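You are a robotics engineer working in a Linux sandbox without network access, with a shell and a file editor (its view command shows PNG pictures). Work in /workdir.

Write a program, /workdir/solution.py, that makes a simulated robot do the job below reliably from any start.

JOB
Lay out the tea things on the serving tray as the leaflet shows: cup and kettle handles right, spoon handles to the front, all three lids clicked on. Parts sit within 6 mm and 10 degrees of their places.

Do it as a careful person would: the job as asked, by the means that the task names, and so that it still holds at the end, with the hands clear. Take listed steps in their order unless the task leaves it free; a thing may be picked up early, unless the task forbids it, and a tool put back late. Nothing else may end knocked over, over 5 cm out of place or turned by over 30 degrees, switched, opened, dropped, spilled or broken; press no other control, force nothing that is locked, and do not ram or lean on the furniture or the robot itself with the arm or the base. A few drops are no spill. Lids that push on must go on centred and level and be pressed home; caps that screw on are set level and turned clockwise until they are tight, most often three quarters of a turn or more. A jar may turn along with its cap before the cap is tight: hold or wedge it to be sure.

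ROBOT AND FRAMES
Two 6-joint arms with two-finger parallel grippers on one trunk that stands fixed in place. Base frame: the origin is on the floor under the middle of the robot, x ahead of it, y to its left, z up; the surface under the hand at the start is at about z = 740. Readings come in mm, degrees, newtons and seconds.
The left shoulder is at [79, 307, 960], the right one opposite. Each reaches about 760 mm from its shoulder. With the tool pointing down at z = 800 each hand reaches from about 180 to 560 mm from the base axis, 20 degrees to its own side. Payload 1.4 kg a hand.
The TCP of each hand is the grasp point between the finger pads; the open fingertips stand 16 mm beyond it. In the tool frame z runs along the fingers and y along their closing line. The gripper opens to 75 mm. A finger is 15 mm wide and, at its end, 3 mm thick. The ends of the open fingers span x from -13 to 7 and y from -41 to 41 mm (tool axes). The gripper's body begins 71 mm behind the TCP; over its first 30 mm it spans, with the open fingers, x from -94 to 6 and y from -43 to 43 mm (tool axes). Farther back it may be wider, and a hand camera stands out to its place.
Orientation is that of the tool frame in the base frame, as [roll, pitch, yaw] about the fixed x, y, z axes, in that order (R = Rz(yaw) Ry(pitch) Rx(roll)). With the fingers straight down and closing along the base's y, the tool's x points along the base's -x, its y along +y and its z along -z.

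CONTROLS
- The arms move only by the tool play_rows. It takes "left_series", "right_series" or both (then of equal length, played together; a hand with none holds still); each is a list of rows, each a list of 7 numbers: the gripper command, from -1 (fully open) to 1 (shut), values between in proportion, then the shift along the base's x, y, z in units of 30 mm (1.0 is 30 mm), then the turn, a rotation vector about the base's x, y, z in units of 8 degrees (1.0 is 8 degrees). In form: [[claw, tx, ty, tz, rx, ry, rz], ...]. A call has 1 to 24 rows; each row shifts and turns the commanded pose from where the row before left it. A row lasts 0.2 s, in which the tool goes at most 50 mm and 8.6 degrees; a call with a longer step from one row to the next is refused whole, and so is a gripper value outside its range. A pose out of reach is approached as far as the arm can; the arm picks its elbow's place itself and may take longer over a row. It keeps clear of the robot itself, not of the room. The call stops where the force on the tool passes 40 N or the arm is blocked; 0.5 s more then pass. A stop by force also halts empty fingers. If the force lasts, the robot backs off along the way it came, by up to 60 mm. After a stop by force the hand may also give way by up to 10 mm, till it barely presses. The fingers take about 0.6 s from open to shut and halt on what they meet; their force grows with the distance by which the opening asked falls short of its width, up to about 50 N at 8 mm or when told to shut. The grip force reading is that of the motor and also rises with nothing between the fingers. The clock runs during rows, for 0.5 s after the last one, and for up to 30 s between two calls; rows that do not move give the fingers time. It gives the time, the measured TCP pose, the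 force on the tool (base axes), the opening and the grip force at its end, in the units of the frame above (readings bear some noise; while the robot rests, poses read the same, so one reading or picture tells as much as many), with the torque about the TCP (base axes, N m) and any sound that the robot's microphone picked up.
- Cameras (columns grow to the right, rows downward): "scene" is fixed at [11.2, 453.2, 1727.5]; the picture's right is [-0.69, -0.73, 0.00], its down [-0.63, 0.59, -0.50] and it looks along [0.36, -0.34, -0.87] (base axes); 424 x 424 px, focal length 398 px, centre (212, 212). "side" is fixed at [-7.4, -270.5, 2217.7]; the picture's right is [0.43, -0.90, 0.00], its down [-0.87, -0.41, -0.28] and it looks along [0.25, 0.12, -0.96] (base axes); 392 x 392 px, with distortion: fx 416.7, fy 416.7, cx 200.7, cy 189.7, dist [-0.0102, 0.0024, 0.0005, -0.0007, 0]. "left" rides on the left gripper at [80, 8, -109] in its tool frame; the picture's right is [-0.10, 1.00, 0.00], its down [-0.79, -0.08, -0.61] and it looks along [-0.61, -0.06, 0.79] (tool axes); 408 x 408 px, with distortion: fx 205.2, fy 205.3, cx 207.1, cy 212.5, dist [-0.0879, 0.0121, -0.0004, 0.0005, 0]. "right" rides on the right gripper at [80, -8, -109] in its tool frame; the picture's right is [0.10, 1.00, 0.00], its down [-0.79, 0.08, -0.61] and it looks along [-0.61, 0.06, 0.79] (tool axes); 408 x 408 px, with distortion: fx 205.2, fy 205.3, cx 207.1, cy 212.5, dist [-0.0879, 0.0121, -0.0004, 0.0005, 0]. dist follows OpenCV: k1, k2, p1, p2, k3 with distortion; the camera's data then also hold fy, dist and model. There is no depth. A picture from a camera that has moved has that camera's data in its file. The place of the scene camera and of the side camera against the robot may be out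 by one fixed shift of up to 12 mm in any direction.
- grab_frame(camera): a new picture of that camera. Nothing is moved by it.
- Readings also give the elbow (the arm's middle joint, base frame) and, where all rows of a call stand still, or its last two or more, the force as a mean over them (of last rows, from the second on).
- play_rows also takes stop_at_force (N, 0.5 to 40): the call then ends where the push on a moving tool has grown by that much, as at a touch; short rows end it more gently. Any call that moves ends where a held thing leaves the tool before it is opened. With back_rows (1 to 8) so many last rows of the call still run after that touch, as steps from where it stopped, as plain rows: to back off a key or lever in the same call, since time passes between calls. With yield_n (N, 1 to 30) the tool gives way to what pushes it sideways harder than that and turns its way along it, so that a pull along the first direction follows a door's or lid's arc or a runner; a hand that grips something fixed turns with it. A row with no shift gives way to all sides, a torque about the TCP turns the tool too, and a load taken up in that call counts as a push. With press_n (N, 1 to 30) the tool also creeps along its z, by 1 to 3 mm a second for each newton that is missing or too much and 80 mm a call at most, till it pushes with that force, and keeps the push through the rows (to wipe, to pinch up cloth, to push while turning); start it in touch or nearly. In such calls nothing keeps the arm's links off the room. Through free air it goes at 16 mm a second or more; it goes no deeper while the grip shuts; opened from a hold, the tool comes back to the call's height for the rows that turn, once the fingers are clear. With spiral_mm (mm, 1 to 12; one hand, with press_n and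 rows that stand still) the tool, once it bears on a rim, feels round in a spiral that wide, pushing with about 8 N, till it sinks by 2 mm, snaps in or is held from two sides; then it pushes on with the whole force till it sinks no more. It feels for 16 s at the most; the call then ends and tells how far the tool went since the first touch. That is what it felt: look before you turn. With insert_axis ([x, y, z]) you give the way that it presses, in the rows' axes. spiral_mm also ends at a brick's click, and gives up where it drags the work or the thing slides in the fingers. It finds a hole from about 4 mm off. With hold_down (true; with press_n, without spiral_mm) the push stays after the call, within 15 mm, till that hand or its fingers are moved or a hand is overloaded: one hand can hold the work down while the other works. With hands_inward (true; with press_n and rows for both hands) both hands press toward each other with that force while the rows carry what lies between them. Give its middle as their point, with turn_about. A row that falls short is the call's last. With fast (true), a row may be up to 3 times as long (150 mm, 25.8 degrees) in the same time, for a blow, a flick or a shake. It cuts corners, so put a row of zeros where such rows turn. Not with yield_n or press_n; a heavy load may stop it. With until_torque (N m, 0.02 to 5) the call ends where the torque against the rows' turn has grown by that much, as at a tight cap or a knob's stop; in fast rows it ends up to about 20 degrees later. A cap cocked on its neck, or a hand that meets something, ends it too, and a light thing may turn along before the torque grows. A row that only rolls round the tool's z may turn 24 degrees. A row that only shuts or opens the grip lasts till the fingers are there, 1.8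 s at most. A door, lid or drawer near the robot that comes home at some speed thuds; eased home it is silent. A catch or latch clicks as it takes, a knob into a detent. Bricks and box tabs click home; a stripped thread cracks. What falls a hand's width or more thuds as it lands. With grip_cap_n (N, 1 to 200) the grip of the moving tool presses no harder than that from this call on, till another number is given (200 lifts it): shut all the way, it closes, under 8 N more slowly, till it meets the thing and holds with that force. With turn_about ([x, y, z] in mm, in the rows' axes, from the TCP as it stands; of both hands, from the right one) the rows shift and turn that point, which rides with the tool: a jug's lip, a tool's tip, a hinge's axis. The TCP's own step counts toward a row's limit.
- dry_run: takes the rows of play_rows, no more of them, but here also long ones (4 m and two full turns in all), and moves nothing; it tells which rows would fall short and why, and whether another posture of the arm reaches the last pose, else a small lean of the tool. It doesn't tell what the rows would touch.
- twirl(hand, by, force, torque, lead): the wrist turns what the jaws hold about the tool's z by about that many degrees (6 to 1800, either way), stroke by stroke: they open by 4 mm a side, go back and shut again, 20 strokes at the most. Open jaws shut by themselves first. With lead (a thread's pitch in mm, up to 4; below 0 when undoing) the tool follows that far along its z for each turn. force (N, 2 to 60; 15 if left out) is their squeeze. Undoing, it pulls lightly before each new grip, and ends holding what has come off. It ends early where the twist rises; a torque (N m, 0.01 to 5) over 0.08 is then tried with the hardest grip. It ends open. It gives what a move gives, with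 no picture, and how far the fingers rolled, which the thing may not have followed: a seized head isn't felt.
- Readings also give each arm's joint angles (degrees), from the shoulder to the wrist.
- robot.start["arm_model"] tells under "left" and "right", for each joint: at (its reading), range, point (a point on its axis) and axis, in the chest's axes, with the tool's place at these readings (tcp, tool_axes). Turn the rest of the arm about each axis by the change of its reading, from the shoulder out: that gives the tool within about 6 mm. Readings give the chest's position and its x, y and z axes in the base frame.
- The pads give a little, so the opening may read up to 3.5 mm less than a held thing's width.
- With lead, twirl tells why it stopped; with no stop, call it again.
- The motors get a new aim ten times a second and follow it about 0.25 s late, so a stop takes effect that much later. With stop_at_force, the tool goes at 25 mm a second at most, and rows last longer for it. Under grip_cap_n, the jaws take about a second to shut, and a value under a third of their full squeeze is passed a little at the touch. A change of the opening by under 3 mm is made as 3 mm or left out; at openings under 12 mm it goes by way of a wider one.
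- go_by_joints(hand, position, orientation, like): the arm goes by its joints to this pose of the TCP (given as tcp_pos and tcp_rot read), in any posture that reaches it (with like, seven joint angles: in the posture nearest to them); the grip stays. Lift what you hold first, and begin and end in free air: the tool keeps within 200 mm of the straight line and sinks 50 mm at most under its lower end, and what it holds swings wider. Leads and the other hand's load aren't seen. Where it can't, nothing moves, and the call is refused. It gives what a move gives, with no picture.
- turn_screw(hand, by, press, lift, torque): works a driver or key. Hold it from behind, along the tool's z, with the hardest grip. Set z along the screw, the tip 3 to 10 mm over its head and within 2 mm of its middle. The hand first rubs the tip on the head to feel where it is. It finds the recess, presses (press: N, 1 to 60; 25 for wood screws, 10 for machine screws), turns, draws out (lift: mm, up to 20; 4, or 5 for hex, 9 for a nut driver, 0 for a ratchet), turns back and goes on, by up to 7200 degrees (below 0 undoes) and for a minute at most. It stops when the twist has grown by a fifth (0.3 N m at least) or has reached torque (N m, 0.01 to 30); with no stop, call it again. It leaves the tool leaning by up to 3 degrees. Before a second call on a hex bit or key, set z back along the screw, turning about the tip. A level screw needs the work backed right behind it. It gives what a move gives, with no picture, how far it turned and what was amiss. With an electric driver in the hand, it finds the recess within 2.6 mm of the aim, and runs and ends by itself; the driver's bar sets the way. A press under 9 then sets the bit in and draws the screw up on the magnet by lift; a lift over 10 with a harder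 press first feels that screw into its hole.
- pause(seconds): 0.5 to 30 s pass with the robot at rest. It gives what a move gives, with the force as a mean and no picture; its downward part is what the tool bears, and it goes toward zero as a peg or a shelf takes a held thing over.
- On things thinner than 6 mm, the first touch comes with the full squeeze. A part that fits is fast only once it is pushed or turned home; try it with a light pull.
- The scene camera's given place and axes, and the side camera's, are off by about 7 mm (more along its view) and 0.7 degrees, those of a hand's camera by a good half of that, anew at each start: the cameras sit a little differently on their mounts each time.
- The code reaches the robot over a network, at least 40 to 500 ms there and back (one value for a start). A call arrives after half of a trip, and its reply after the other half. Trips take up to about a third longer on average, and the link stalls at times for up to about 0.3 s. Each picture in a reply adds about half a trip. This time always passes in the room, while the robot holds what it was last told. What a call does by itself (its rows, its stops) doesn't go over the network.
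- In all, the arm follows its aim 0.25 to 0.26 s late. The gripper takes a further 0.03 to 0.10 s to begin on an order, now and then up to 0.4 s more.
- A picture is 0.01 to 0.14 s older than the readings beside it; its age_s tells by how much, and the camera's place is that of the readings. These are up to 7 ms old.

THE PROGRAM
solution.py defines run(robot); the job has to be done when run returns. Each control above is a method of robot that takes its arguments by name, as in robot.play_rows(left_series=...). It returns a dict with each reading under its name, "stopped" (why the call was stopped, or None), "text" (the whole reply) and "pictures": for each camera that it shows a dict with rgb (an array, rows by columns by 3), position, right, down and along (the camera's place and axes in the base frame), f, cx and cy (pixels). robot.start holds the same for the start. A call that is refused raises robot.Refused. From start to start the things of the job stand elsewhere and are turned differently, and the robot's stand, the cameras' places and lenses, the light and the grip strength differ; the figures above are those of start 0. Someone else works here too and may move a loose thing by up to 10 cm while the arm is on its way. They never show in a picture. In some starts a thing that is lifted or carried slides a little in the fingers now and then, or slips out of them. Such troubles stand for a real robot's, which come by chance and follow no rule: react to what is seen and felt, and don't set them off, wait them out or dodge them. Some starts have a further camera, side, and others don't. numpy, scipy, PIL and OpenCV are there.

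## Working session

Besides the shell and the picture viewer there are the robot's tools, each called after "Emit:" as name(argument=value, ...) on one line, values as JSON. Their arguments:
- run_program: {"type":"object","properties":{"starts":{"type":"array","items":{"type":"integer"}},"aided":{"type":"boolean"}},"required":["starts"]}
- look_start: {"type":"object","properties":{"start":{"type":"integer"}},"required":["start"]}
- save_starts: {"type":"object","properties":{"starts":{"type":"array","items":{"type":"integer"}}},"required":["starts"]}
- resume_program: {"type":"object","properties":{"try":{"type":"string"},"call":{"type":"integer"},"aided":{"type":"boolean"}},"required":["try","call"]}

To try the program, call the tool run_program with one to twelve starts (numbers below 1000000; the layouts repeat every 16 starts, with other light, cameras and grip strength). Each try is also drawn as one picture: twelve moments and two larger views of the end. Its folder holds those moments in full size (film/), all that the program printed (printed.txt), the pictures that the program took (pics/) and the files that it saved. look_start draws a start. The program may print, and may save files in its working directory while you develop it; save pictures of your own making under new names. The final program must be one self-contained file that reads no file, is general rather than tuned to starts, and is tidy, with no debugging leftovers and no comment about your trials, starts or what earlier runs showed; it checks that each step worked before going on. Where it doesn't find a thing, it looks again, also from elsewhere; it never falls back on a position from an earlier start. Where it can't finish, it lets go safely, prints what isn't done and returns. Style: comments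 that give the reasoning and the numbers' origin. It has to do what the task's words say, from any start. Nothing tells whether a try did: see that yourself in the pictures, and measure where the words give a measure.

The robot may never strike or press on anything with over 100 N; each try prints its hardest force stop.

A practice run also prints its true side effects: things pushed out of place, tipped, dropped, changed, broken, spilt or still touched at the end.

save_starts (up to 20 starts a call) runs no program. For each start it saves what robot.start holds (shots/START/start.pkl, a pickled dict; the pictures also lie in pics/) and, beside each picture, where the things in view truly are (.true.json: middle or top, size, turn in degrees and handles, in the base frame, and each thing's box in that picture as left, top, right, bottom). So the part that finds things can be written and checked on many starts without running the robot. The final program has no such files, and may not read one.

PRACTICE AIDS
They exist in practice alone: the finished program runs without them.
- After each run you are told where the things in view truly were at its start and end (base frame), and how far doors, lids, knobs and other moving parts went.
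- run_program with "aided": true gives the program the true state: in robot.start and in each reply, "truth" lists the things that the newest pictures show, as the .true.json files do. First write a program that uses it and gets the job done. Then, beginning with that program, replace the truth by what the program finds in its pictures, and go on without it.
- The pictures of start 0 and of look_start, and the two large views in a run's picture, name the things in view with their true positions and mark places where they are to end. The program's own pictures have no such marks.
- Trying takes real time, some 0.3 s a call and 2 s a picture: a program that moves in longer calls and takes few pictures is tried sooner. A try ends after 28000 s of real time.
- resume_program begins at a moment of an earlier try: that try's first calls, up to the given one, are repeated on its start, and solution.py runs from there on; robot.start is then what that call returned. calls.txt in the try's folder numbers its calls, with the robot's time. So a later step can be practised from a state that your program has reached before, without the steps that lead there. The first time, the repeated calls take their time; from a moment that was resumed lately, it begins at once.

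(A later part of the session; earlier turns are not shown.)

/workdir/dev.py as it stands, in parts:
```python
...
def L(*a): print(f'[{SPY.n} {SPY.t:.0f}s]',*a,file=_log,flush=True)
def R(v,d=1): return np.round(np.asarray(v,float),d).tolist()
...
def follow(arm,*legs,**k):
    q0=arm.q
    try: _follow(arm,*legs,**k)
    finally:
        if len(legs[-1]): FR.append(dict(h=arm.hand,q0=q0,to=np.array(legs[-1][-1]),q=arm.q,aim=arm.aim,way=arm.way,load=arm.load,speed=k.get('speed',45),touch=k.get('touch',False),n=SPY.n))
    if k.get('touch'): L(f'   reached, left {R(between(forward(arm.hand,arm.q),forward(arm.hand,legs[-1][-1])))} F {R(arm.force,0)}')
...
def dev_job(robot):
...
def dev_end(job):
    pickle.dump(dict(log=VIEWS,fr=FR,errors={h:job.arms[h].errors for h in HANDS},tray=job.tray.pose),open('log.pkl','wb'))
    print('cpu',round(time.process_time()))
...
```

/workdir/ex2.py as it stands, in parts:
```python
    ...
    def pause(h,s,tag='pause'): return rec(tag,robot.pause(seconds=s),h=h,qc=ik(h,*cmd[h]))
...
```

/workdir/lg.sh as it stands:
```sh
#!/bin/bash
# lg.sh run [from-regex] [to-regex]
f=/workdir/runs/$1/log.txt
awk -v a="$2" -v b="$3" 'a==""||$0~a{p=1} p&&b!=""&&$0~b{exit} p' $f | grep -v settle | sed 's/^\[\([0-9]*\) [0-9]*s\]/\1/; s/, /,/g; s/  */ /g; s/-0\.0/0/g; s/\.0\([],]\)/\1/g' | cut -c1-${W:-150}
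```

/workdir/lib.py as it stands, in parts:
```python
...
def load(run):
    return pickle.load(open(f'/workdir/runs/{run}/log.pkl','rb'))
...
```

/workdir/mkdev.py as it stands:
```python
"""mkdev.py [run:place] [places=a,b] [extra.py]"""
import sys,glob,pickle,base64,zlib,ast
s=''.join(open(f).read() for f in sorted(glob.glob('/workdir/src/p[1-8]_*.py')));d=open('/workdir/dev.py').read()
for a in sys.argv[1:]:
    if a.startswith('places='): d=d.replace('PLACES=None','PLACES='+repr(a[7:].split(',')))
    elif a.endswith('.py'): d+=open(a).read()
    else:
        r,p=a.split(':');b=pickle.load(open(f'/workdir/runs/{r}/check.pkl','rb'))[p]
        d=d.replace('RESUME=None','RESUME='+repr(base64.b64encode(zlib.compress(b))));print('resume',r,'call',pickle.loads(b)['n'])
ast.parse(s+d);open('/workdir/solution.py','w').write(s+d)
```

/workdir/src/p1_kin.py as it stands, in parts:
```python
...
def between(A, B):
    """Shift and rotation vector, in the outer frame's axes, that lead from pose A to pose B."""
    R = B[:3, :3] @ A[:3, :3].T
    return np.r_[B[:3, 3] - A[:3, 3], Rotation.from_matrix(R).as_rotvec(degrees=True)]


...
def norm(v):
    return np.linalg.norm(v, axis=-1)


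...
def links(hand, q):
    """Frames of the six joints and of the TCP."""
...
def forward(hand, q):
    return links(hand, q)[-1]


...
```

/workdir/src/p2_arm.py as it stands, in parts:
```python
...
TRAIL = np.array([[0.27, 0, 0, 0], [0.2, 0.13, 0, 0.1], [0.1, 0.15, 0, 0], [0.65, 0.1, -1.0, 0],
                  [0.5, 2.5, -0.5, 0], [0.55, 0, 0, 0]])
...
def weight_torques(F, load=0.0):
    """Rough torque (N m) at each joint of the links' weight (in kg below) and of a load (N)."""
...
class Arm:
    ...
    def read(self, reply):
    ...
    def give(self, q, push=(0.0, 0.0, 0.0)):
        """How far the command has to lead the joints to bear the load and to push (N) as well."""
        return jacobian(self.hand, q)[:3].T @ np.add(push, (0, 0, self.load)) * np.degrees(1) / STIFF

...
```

View /workdir/v/a.png

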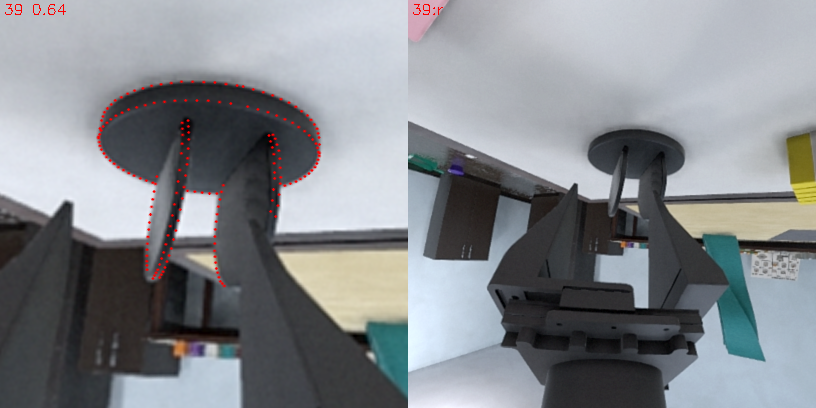

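```bash
cd /workdir && export OMP_NUM_THREADS=1 && cat > fr.py <<'EOF'
from lib import *
d=load(sys.argv[1]);a,b=int(sys.argv[2]),int(sys.argv[3])
r=lambda v:np.round(v,1).tolist()
for f in d['fr']:
    if a<=f['n']<=b: print(f['n'],f['h'][0],'to',r(f['to']),'q-to',r(f['q']-f['to']),'aim-q',r(f['aim']-f['q']),'tcp',np.round(forward(f['h'],f['q'])[:3,3]).astype(int).tolist())
EOF
python3 fr.py 023_start2 83 92 | sed 's/, /,/g'; ./lg.sh 023_start0 "RIGHT SAUCER"; python3 fr.py 023_start0 410 425| sed 's/, /,/g'; ./lg.sh 023_start1 "SUGAR LID" | head -12;python3 fr.py 023_start1 255 270| sed 's/, /,/g'
```

```text
84 r to [-7.8,69.4,-51.1,-65.6,17.3,15.5] q-to [-0.4,2.2,1.6,-0.1,0.3,-0.0] aim-q [0.2,-1.1,-0.6,-0.7,0.3,0.6] tcp [700,-432,807]
86 r to [-6.6,78.3,-67.5,-56.4,21.7,20.5] q-to [-0.1,-2.9,0.8,-4.8,0.4,0.4] aim-q [0.2,4.0,-1.4,5.1,0.2,0.2] tcp [737,-428,874]
87 r to [-6.6,78.0,-65.3,-58.3,21.7,20.5] q-to [-0.1,-1.0,4.1,-2.5,0.5,0.6] aim-q [0.2,3.1,0.7,4.5,0.3,0.3] tcp [716,-426,816]
89 r to [-6.8,79.8,-74.5,-51.1,22.2,21.0] q-to [0.1,-2.7,6.4,-5.0,0.1,0.1] aim-q [0.2,3.1,-1.1,4.2,0.3,0.3] tcp [722,-427,851]
91 r to [-30.1,-5.4,12.5,-28.3,0.2,-2.1] q-to [0.3,0.3,-0.6,1.8,0.7,0.1] aim-q [-0.5,-1.3,1.2,-0.4,-1.1,-0.9] tcp [307,-446,1013]
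386 RIGHT SAUCER cpu 51
386 take saucer at [243,-500,740] right tilt -56 at [197,-523,761] open 20 skew False
389 fit v[87] saucer d=[0.9,1,0.2,-0.1,-0.1,-0.4] s=0.60 n=222
393 reached,left [1.9,1.1,-0.7,-0.4,-0.3,0.5] F [-3,-5,0]
396 grip 0 gap 3.9 F 50 moved [3.8,3.7,9.1]
398 in_hand v88 d=[0.2,-0.4,0.2,-2.5,1.8,0.4] s=0.41/0.43 gap 3.9 lean 12
398 put [614,-214,740] tilt 56 at [564,-224,761]
401 in_hand v89 d=[0,0,0,-0.1,0.2,0] s=0.36/0.38 gap 3.9 lean 16
401 fit v[89] tray d=[0,0,0,0,0,0] s=0.00 n=0
409 reached,left [0.8,0.9,1.2,0.1,-0.3,0.1] F [-3,-1,2]
409 high -1.9
410 grip 0 gap 4.5 F 6 moved [0.1,0,0.1]
411 reached,left [-8.1,1.5,-12.3,0.1,2.9,0.1] F [0,0,4]
412 grip 20 gap 19.8 F 0 moved [-2.7,0.2,-5.5]
414 fit v[90] tray d=[0,0,0,0,0,0] s=0.00 n=0
414 fit v[90] saucer d=[3.5,-2.2,-0.7,-0.3,0,-0.3] s=0.58 n=217
414 stands [3.5,-2.2,-0.7,-0.3,0,-0.3]
414 take saucer at [617,-218,739] left tilt 53 at [585,-176,761] open 20 skew False
416 RECOVER Blocked('the arm fell short') gap 19.8
417 grip 20 gap 19.8 F 0 moved [5.9,5.1,2.5]
418 = right saucer TRUE [353.7,-6.1] yaw 0.0 z [0,16] tilt 0
418 FAILED right saucer Blocked('the arm fell short')
411 r to [-0.3,51.7,30.9,-136.5,-11.0,82.5] q-to [-0.2,-0.6,-0.2,-2.1,-0.1,-0.1] aim-q [0.1,1.3,0.7,1.0,0.5,0.2] tcp [569,-230,762]
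413 r to [-1.3,38.8,38.2,-132.8,-11.8,81.9] q-to [0.0,0.0,0.1,-0.7,-0.2,0.0] aim-q [-0.1,-1.4,0.5,1.3,-0.4,-0.4] tcp [546,-234,809]
415 r to [-30.5,-4.6,12.1,-23.9,0.3,0.0] q-to [-0.6,-0.1,0.1,-0.8,-0.8,0.2] aim-q [0.8,-1.2,-0.8,1.5,1.4,-0.9] tcp [299,-442,1008]
416 l to [-38.4,68.0,-33.7,-88.8,0.5,-73.9] q-to [7.9,-4.7,-37.6,47.1,0.2,10.2] aim-q [-0.0,1.1,-0.5,-1.2,-0.7,-0.7] tcp [608,-71,1002]
418 l to [-28.7,56.9,-66.5,-40.8,1.7,-63.9] q-to [0.5,-7.2,13.0,-6.7,-0.1,-0.7] aim-q [0.2,-2.2,0.8,-1.3,0.7,-0.7] tcp [600,-40,1043]
420 l to [30.6,-5.4,12.5,-25.8,2.3,2.3] q-to [-0.2,0.2,0.1,-0.0,0.1,0.1] aim-q [0.4,-1.1,0.5,-0.7,0.6,0.6] tcp [305,438,1009]
258 SUGAR LID cpu 45
258 take sugar lid at [477,-558,741] right tilt 0 at [484,-558,759] open 75 skew False
260 RECOVER Blocked('the arm fell short') gap 75.1
261 = sugar lid 
261 Traceback (most recent call last):
 File "solution.py",line 2023,in lay
 self.take(move)
 ~~~~~~~~~^^^^^^
 File "solution.py",line 2113,in take
 thing=move.thing;L(f' take {thing.kind.name} at {R(thing.pose[:3,3],0)} {move.arm.hand} {describe(thing.pose@move.open)} open {move.opening:.0f} skew
 ~~~~~~~~^^^^^^^^
 File "solution.py",line 1901,in take
255 l to [-21.6,34.3,6.9,-38.3,2.9,73.8] q-to [0.2,-0.0,-0.2,0.2,0.0,0.0] aim-q [0.1,1.0,0.8,-0.7,-0.3,-0.1] tcp [415,197,821]
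257 l to [-21.4,30.5,1.8,-29.4,2.9,73.8] q-to [0.0,0.1,-0.1,0.2,0.0,0.0] aim-q [0.0,-1.5,-0.7,0.3,-0.2,-0.1] tcp [415,197,866]
259 l to [30.6,-4.2,11.7,-23.1,1.7,1.7] q-to [-0.1,0.2,-0.7,0.5,-0.2,1.1] aim-q [0.1,-1.2,1.4,-1.4,-0.2,-2.1] tcp [298,437,1010]
260 r to [-29.1,77.5,-69.8,-8.7,-0.8,-30.8] q-to [-0.1,-1.7,5.6,-2.8,-0.4,0.0] aim-q [0.2,1.3,-0.5,0.5,-0.7,-0.6] tcp [478,-556,794]
```

View /workdir/runs/023_start2/film.png

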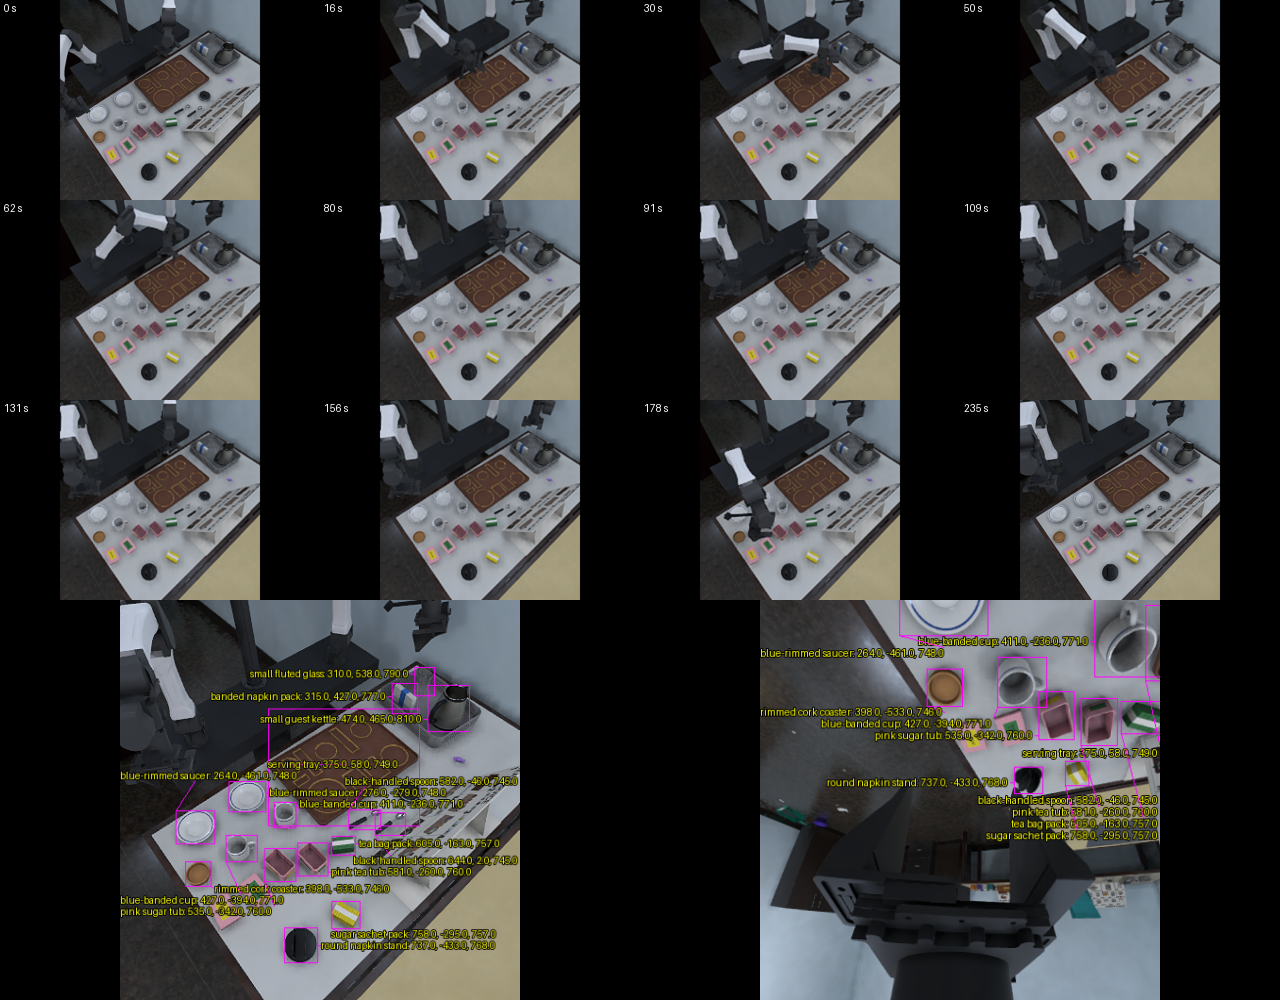

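```bash
cd /workdir && cat > e5.py <<'EOF'
_play=Arm.play
def play(arm,aims,*a,**k):
    a0=arm.aim
    try: _play(arm,aims,*a,**k)
    finally:
        L('   PLAY',len(aims),'minq3',R(np.min(np.reshape(aims,(-1,6))[:,2],initial=99)),'q',R(arm.q),'aim',R(aims[-1]) if len(aims) else '', 'tcpaim',R(forward(arm.hand,aims[-1])[:3,3]) if len(aims) else '','read',R(arm.reading[:3,3]),'F',R(arm.force))
        L('      ',repr(arm.reply['text'][:330]))
Arm.play=play
EOF
python3 mkdev.py 023_start2:stand places=stand e5.py
```

```text
resume 023_start2 call 83
```

Emit:
resume_program(try="023_start2", call=83)

```text
start 2: the program ran to its end; ended at 238 s after 19 calls; force stops 1, the hardest at 40 N; side effects: none; picture: runs/024_start2/film.png
truly, at the start (base frame, mm): serving tray middle [375.0, 58.0, 749.0], turned -93.0 degrees; small guest kettle middle [474.0, 465.0, 810.0], turned -95.0 degrees; small fluted glass middle [310.0, 538.0, 790.0], turned -95.0 degrees; banded napkin pack middle [315.0, 427.0, 777.0], turned -5.0 degrees; rimmed cork coaster middle [398.0, -533.0, 746.0], turned -71.0 degrees; round napkin stand middle [731.0, -436.0, 768.0], turned -34.0 degrees; blue-rimmed saucer middle [276.0, -279.0, 748.0], turned -86.0 degrees; blue-banded cup middle [411.0, -236.0, 771.0], turned -179.0 degrees; black-handled spoon middle [582.0, -46.0, 745.0], turned -10.0 degrees; blue-rimmed saucer middle [264.0, -461.0, 748.0], turned 87.0 degrees; blue-banded cup middle [427.0, -394.0, 771.0], turned 63.0 degrees; black-handled spoon middle [644.0, 2.0, 745.0], turned -5.0 degrees; pink tea tub middle [581.0, -260.0, 760.0], turned -88.0 degrees; tea bag pack middle [605.0, -163.0, 757.0], turned -34.0 degrees; pink sugar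 tub middle [535.0, -342.0, 760.0], turned -83.0 degrees; sugar sachet pack middle [758.0, -295.0, 757.0], turned -71.0 degrees
truly, at the end (base frame, mm): serving tray middle [375.0, 58.0, 749.0], turned -93.0 degrees; small guest kettle middle [474.0, 465.0, 810.0], turned -95.0 degrees; small fluted glass middle [310.0, 538.0, 790.0], turned -95.0 degrees; banded napkin pack middle [315.0, 427.0, 777.0], turned -5.0 degrees; rimmed cork coaster middle [398.0, -533.0, 746.0], turned -71.0 degrees; round napkin stand middle [721.0, -438.0, 768.0], turned -35.0 degrees; blue-rimmed saucer middle [276.0, -279.0, 748.0], turned -86.0 degrees; blue-banded cup middle [411.0, -236.0, 771.0], turned -179.0 degrees; black-handled spoon middle [582.0, -46.0, 745.0], turned -10.0 degrees; blue-rimmed saucer middle [264.0, -461.0, 748.0], turned 87.0 degrees; blue-banded cup middle [427.0, -394.0, 771.0], turned 63.0 degrees; black-handled spoon middle [644.0, 2.0, 745.0], turned -5.0 degrees; pink tea tub middle [581.0, -260.0, 760.0], turned -88.0 degrees; tea bag pack middle [605.0, -163.0, 757.0], turned -34.0 degrees; pink sugar tub middle [535.0, -342.0, 760.0], turned -83.0 degrees; sugar sachet pack middle [758.0, -295.0, 757.0], turned -71.0 degrees
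FAILED stand Blocked('the arm fell short')
cpu 3
```

```bash
cd /workdir && W=300 ./lg.sh 024_start2 | head -24
```

```text
83 STAND cpu 2
83 take stand at [720,-438,740] right tilt 46 at [702,-427,785] open 54 skew False
84 PLAY 13 minq3 -70.5 q [-8.3,71,-49.7,-65.4,17.5,15.4] aim [-8,70.5,-50.1,-66.4,17.9,16.1] tcpaim [707.8,-431.4,825.2] read [700.9,-432.4,813.8] F [1.8,-0.6,-0.4]
84 't: 202.7\nleft_tcp_pos: [309.8,443.8,1011.5]\nleft_tcp_rot: [-179.9,19.8,-149.8]\nleft_contact_force: [1,1.5,1.3]\nleft_mean force: [1.3,0.84,0.95]\nleft_torque: [02,0.01,07]\nleft_finger_gap: 74.9\nleft_grip_force: 0.1\nleft_joint angles: [-30,-4.8,0,101.9,63.2,89.9,0.2]\nleft_elbow: [58,299,12
85 fit v[0] stand d=[-4.4,-3.9,0.5,0.1,0,-5] s=0.63 n=128
86 PLAY 6 minq3 -66.9 q [-7,75.9,-67.6,-60.7,21.2,20.5] aim [-6.7,78.9,-66.9,-56.8,22,20.8] tcpaim [717,-425.1,824] read [736.9,-429.7,872.7] F [-6.5,0.3,3.1]
86 't: 205.8\nleft_tcp_pos: [309.8,443.8,1011.5]\nleft_tcp_rot: [-179.9,19.8,-149.8]\nleft_contact_force: [1.8,0.5,0.2]\nleft_torque: [02,0,04]\nleft_finger_gap: 74.9\nleft_grip_force: 0.0\nleft_joint angles: [-30,-4.8,0,101.9,63.2,89.9,0.2]\nleft_elbow: [58,299,1222.8]\nright_tcp_pos: [736.9,-429.7
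87 PLAY 9 minq3 -66.6 q [-6.7,78.3,-64.2,-58.7,22.4,20.3] aim [-6.5,80,-63.6,-55.7,22.2,19.5] tcpaim [698,-422.1,787.1] read [715.2,-426.4,816.7] F [5.3,-0.7,5.2]
87 't: 208.7\nleft_tcp_pos: [309.8,443.8,1011.5]\nleft_tcp_rot: [-179.9,19.8,-149.8]\nleft_contact_force: [1.4,0.5,0.4]\nleft_torque: [01,0,06]\nleft_finger_gap: 74.9\nleft_grip_force: 0.1\nleft_joint angles: [-30,-4.9,0,101.9,63.2,89.9,0.2]\nleft_elbow: [58,299,1222.8]\nright_tcp_pos: [715.2,-426.4
88 PLAY 1 minq3 -65.7 q [-6.7,76.9,-63,-56,21.5,20.3] aim [-6.5,78.6,-65.7,-55,21,20] tcpaim [708.2,-420.1,814.3] read [705.9,-422.7,817.9] F [-15.1,1.8,0.1]
88 't: 210.2\nleft_tcp_pos: [309.8,443.8,1011.5]\nleft_tcp_rot: [-179.9,19.8,-149.8]\nleft_contact_force: [1.8,1.8,0.5]\nleft_torque: [03,0.01,03]\nleft_finger_gap: 74.9\nleft_grip_force: 0.1\nleft_joint angles: [-30,-4.9,0,101.9,63.1,89.9,0.2]\nleft_elbow: [58,299,1222.8]\nright_tcp_pos: [705.9,-42
89 PLAY 1 minq3 -61.9 q [-6.7,79.3,-63.1,-60,21.5,20.3] aim [-6.6,77.2,-61.9,-61,21.3,20.1] tcpaim [718.9,-422.7,818.5] read [714.1,-423.6,801.4] F [8.6,-1.7,-2.5]
89 't: 211.6\nleft_tcp_pos: [309.7,443.8,1011.5]\nleft_tcp_rot: [-179.9,19.8,-149.8]\nleft_contact_force: [1.5,0.9,0.6]\nleft_torque: [06,01,06]\nleft_finger_gap: 74.9\nleft_grip_force: 0.1\nleft_joint angles: [-30,-4.9,0,101.9,63.1,89.9,0.2]\nleft_elbow: [58,299,1222.8]\nright_tcp_pos: [714.1,-423.
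90 PLAY 1 minq3 -62.8 q [-6.7,76,-62.1,-60.7,21.5,19.7] aim [-6.6,74.7,-62.8,-59.8,21.4,19.2] tcpaim [722.7,-424.3,849.8] read [720.7,-425,832.4] F [-1.9,0.3,-1.1]
90 't: 212.9\nleft_tcp_pos: [309.7,443.8,1011.5]\nleft_tcp_rot: [-179.9,19.8,-149.8]\nleft_contact_force: [1.2,1.2,0.4]\nleft_torque: [03,0,0]\nleft_finger_gap: 74.9\nleft_grip_force: 0.2\nleft_joint angles: [-30,-4.9,0,101.9,63.1,89.9,0.2]\nleft_elbow: [58,299,1222.8]\nright_tcp_pos: [720.7,-425,83
91 PLAY 1 minq3 -60.2 q [-6.7,77.3,-60.5,-61.6,21.5,19.7] aim [-6.6,75.3,-60.2,-62,21.4,19.4] tcpaim [720.1,-424.4,830.1] read [715.1,-424.3,809.7] F [10.8,-0.3,-0.3]
91 't: 214.3\nleft_tcp_pos: [309.7,443.8,1011.5]\nleft_tcp_rot: [-179.9,19.8,-149.8]\nleft_contact_force: [1.3,0.7,1.1]\nleft_torque: [01,0.02,04]\nleft_finger_gap: 74.9\nleft_grip_force: 0.0\nleft_joint angles: [-30,-4.9,0,101.9,63.1,89.9,0.2]\nleft_elbow: [58,299,1222.8]\nright_tcp_pos: [715.1,-42
92 PLAY 1 minq3 -60.3 q [-6.7,76.1,-59.8,-61.8,21.5,19.7] aim [-6.7,74.4,-60.3,-61.3,21.5,19.5] tcpaim [720.2,-424.7,839.9] read [716.3,-424.6,818.6] F [-3,-0.3,-2]
92 't: 215.9\nleft_tcp_pos: [309.7,443.8,1011.5]\nleft_tcp_rot: [-179.9,19.8,-149.8]\nleft_contact_force: [1.5,1.1,0.9]\nleft_torque: [04,0.04,05]\nleft_finger_gap: 74.9\nleft_grip_force: 0.2\nleft_joint angles: [-30,-4.9,0,101.9,63.1,89.9,0.2]\nleft_elbow: [58,299,1222.8]\nright_tcp_pos: [716.3,-42
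93 PLAY 1 minq3 -60.2 q [-6.7,76.2,-61.7,-61.2,21.5,19.8] aim [-6.7,73.8,-60.2,-62.8,21.5,19.5] tcpaim [725.9,-425.5,850.3] read [720.6,-425.2,828.6] F [8.2,-1.4,-1.8]
93 't: 217.4\nleft_tcp_pos: [309.7,443.8,1011.5]\nleft_tcp_rot: [-179.9,19.8,-149.8]\nleft_contact_force: [1.3,0.6,0.6]\nleft_torque: [03,0.07,03]\nleft_finger_gap: 74.9\nleft_grip_force: 0.0\nleft_joint angles: [-30,-4.9,0,101.9,63.1,89.9,0.2]\nleft_elbow: [58,299,1222.8]\nright_tcp_pos: [720.6,-42
94 PLAY 6 minq3 -64.8 q [-6.7,80.6,-59.6,-66.1,21.5,20.1] aim [-6.7,80.5,-59.2,-65.5,21.5,20.6] tcpaim [714.5,-423.7,774] read [717.3,-424.5,776.3] F [7.2,-1.6,1.2]
94 't: 219.8\nleft_tcp_pos: [309.7,443.8,1011.6]\nleft_tcp_rot: [-179.9,19.8,-149.8]\nleft_contact_force: [0.6,0.4,0.6]\nleft_torque: [04,0.04,08]\nleft_finger_gap: 74.9\nleft_grip_force: 0.0\nleft_joint angles: [-30,-4.9,0,101.9,63.1,90,0.2]\nleft_elbow: [58,299,1222.8]\nright_tcp_pos: [717.3,-424.
94 reached,left [1.5,-0.6,20,0,-0.7,0] F [7,-2,1]
```

```bash
cd /workdir && cat > e6.py <<'EOF'
def run(robot):
    job=dev_job(robot);arm=job.arms['right']
    try:
        arm.follow([np.array([-6.7,40,-20,-60,21,20.])],speed=60,rest=3)
        for q2,q3 in ((52,-35),(58,-45),(62,-52),(65,-58),(68,-63),(70,-67),(72,-71),(65,-58),(75,-58),(52,-35)):
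            q=np.array([-6.7,q2,q3,-45-q2-q3,21,20.])
            try: arm.follow([q],speed=12,rest=1)
            except Blocked as e: L('blocked')
            o=[]
            for k in range(4):
                o.append(R((arm.q-arm.aim)[1:4]))
                arm.read(robot.pause(seconds=0.5))
            L(q2,q3,o,R(arm.reading[:3,3]-forward('right',arm.aim)[:3,3]))
    except Exception: L(traceback.format_exc())
    finally: dev_end(job)
EOF
python3 mkdev.py 023_start2:stand e6.py
```

```text
resume 023_start2 call 83
```

Emit:
resume_program(try="023_start2", call=83)

```text
start 2: the program ran to its end; ended at 286 s after 51 calls; force stops 2, the hardest at 40 N; side effects: none; picture: runs/025_start2/film.png
truly, at the start (base frame, mm): serving tray middle [375.0, 58.0, 749.0], turned -93.0 degrees; small guest kettle middle [474.0, 465.0, 810.0], turned -95.0 degrees; small fluted glass middle [310.0, 538.0, 790.0], turned -95.0 degrees; banded napkin pack middle [315.0, 427.0, 777.0], turned -5.0 degrees; rimmed cork coaster middle [398.0, -533.0, 746.0], turned -71.0 degrees; round napkin stand middle [731.0, -436.0, 768.0], turned -34.0 degrees; blue-rimmed saucer middle [276.0, -279.0, 748.0], turned -86.0 degrees; blue-banded cup middle [411.0, -236.0, 771.0], turned -179.0 degrees; black-handled spoon middle [582.0, -46.0, 745.0], turned -10.0 degrees; blue-rimmed saucer middle [264.0, -461.0, 748.0], turned 87.0 degrees; blue-banded cup middle [427.0, -394.0, 771.0], turned 63.0 degrees; black-handled spoon middle [644.0, 2.0, 745.0], turned -5.0 degrees; pink tea tub middle [581.0, -260.0, 760.0], turned -88.0 degrees; tea bag pack middle [605.0, -163.0, 757.0], turned -34.0 degrees; pink sugar tub middle [535.0, -342.0,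 760.0], turned -83.0 degrees; sugar sachet pack middle [758.0, -295.0, 757.0], turned -71.0 degrees
truly, at the end (base frame, mm): serving tray middle [375.0, 58.0, 749.0], turned -93.0 degrees; small guest kettle middle [474.0, 465.0, 810.0], turned -95.0 degrees; small fluted glass middle [310.0, 538.0, 790.0], turned -95.0 degrees; banded napkin pack middle [315.0, 427.0, 777.0], turned -5.0 degrees; rimmed cork coaster middle [398.0, -533.0, 746.0], turned -71.0 degrees; round napkin stand middle [731.0, -436.0, 768.0], turned -34.0 degrees; blue-rimmed saucer middle [276.0, -279.0, 748.0], turned -86.0 degrees; blue-banded cup middle [411.0, -236.0, 771.0], turned -179.0 degrees; black-handled spoon middle [582.0, -46.0, 745.0], turned -10.0 degrees; blue-rimmed saucer middle [264.0, -461.0, 748.0], turned 87.0 degrees; blue-banded cup middle [427.0, -394.0, 771.0], turned 63.0 degrees; black-handled spoon middle [644.0, 2.0, 745.0], turned -5.0 degrees; pink tea tub middle [581.0, -260.0, 760.0], turned -88.0 degrees; tea bag pack middle [605.0, -163.0, 757.0], turned -34.0 degrees; pink sugar tub middle [535.0, -342.0, 760.0], turned -83.0 degrees; sugar sachet pack middle [758.0, -295.0, 757.0], turned -71.0 degrees
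cpu 2
```

```bash
cd /workdir && W=300 ./lg.sh 025_start2
```

```text
85 52 -35 [[-1.7,1.1,0.5],[-1.7,1.1,0.5],[-1.7,1.1,0.5],[-1.7,1.1,0.5]] [-4.2,-0.6,8.5]
86 58 -45 [[-1.9,1.7,-1.2],[-1.8,1.3,-0.8],[-1.7,1.2,-0.8],[-1.7,1.2,-0.8]] [1,-0.2,12.1]
87 62 -52 [[-1.6,1.3,-0.9],[-1.4,0.7,-0.6],[-1.4,0.7,-0.6],[-1.4,0.7,-0.6]] [1.5,0.2,11.9]
88 65 -58 [[-2.3,2.7,-2.1],[-2,2.2,-1.7],[-2,2.2,-1.7],[-2,2.1,-1.7]] [2.1,0.3,11.9]
89 68 -63 [[-2.3,2.6,-2.1],[-2.3,2.6,-2],[-2.2,2.5,-2],[-2.2,2.5,-2]] [2.6,0.5,11.2]
90 !! play_rows stopped=stopped in row 5 (right hand): the force on the tool passed its limit at 40 N (the readings are from after the stop); the commanded pose is now the measured one None
90 blocked
90 70 -67 [[-1.6,1.9,-1.6],[-2,2.3,-2.9],[-2,2.3,-2.9],[-2,2.4,-2.9]] [8.2,1.4,11.1]
91 !! play_rows stopped=stopped in row 7 (right hand): the force on the tool passed its limit at 40 N (the readings are from after the stop); the commanded pose is now the measured one None
91 blocked
91 72 -71 [[2.4,-1,0.8],[2.2,-1.7,0.7],[2.2,-1.6,0.7],[2.2,-1.6,0.7]] [0.3,1.4,-14.8]
92 65 -58 [[1.9,-0.8,0.5],[1.8,-0.7,0.4],[1.8,-0.6,0.4],[1.8,-0.6,0.4]] [-0.4,0.7,-16.6]
93 75 -58 [[-1.2,-0.2,0.6],[-1.2,-0.2,0.6],[-1.2,-0.2,0.6],[-1.2,-0.2,0.6]] [2.5,0.1,13.9]
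94 52 -35 [[2,-0.5,0.2],[1.9,-0.5,0.2],[1.9,-0.5,0.2],[1.9,-0.4,0.1]] [0.1,0.1,-16.6]
```

```bash
cd /workdir && export OMP_NUM_THREADS=1 && cat > t50.py <<'EOF'
from lib import *
rows=[]
for r in sys.argv[1:]:
    for f in load(r)['fr']:
        if f['to'][2]<-56: continue
        a=Arm.__new__(Arm);a.hand=f['h'];a.load=f['load'];tq=weight_torques(links(f['h'],f['q']),f['load'])
        trail=f['aim']-f['q']-a.give(f['q']);w=f['way'];pred=w*(TRAIL[:,0]+TRAIL[:,1]*abs(tq))+TRAIL[:,2]*tq+TRAIL[:,3]
        rows.append((f['speed'],f['touch'],w,abs(f['to']-f['q0']),(f['to']-f['q'])*w,(trail-pred)*w,between(forward(f['h'],f['q']),forward(f['h'],f['to']))[:3]))
for sp,t in sorted({(r[0],r[1]) for r in rows}):
    S=[r for r in rows if (r[0],r[1])==(sp,t)];o=f'{sp} {t} n={len(S)} miss xy {np.mean([norm(r[6][:2]) for r in S]):.1f} z {np.mean([r[6][2] for r in S]):.1f}±{np.std([r[6][2] for r in S]):.1f}'
    for j in (0,1,2,3,4):
        for w in ((1,-1) if j in(1,2) else (0,)):
            v=np.array([(r[4][j],r[5][j]) for r in S if r[3][j]>0.7 and (not w or r[2][j]==w)])
            if len(v)>3: o+=f'\n   j{j} w{w} n{len(v)} short {v[:,0].mean():.2f}±{v[:,0].std():.2f} trail-prior {v[:,1].mean():.2f}±{v[:,1].std():.2f}'
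    print(o)
EOF
python3 t50.py 023_start0 023_start1 023_start3
```

```text
5 True n=1 miss xy 8.3 z -12.3±0.0
7 False n=62 miss xy 1.9 z -1.4±2.5
   j1 w1 n32 short 0.18±0.25 trail-prior -0.33±0.19
   j2 w1 n30 short 0.05±0.49 trail-prior -0.15±0.61
   j3 w0 n57 short -0.02±0.29 trail-prior -0.36±0.49
7 True n=62 miss xy 1.8 z -2.0±3.0
   j1 w1 n47 short 0.17±0.25 trail-prior -0.35±0.27
   j2 w1 n45 short 0.20±0.43 trail-prior 0.00±0.51
   j3 w0 n56 short 0.26±0.51 trail-prior -0.05±0.60
   j4 w0 n16 short 0.12±0.15 trail-prior 0.09±0.21
14 False n=57 miss xy 3.0 z -1.3±14.9
   j1 w-1 n53 short 0.14±0.31 trail-prior 0.44±0.25
   j2 w-1 n54 short -0.60±4.09 trail-prior -0.07±0.44
   j3 w0 n57 short -0.07±0.67 trail-prior 0.14±0.67
20 False n=59 miss xy 2.1 z -0.9±2.8
   j0 w0 n6 short 0.18±0.19 trail-prior 0.07±0.18
   j1 w1 n40 short 0.11±0.38 trail-prior -0.39±0.37
   j2 w1 n45 short 0.23±0.52 trail-prior -0.01±0.61
   j2 w-1 n4 short 1.06±0.55 trail-prior 0.59±0.41
   j3 w0 n57 short 0.20±0.43 trail-prior -0.14±0.55
   j4 w0 n8 short 0.10±0.28 trail-prior -0.06±0.18
40 False n=29 miss xy 3.0 z 0.9±2.3
   j0 w0 n29 short -0.10±0.25 trail-prior -0.20±0.25
   j1 w1 n25 short 0.04±0.41 trail-prior -0.47±0.38
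   j2 w1 n20 short -0.42±0.69 trail-prior -0.65±0.59
   j2 w-1 n8 short -0.20±0.66 trail-prior -0.33±0.68
   j3 w0 n29 short -0.07±0.40 trail-prior -0.48±0.45
   j4 w0 n27 short -0.00±0.27 trail-prior -0.07±0.29
75 False n=168 miss xy 3.1 z -1.3±14.3
   j0 w0 n166 short -0.01±0.68 trail-prior -0.12±0.29
   j1 w1 n99 short -0.07±0.58 trail-prior -0.44±0.39
   j1 w-1 n68 short -0.10±0.56 trail-prior 0.11±0.53
   j2 w1 n137 short 0.03±0.62 trail-prior -0.19±0.56
   j2 w-1 n30 short -1.41±6.75 trail-prior -0.01±0.50
   j3 w0 n165 short 0.26±3.69 trail-prior -0.22±0.55
   j4 w0 n134 short -0.02±0.28 trail-prior -0.06±0.31
```

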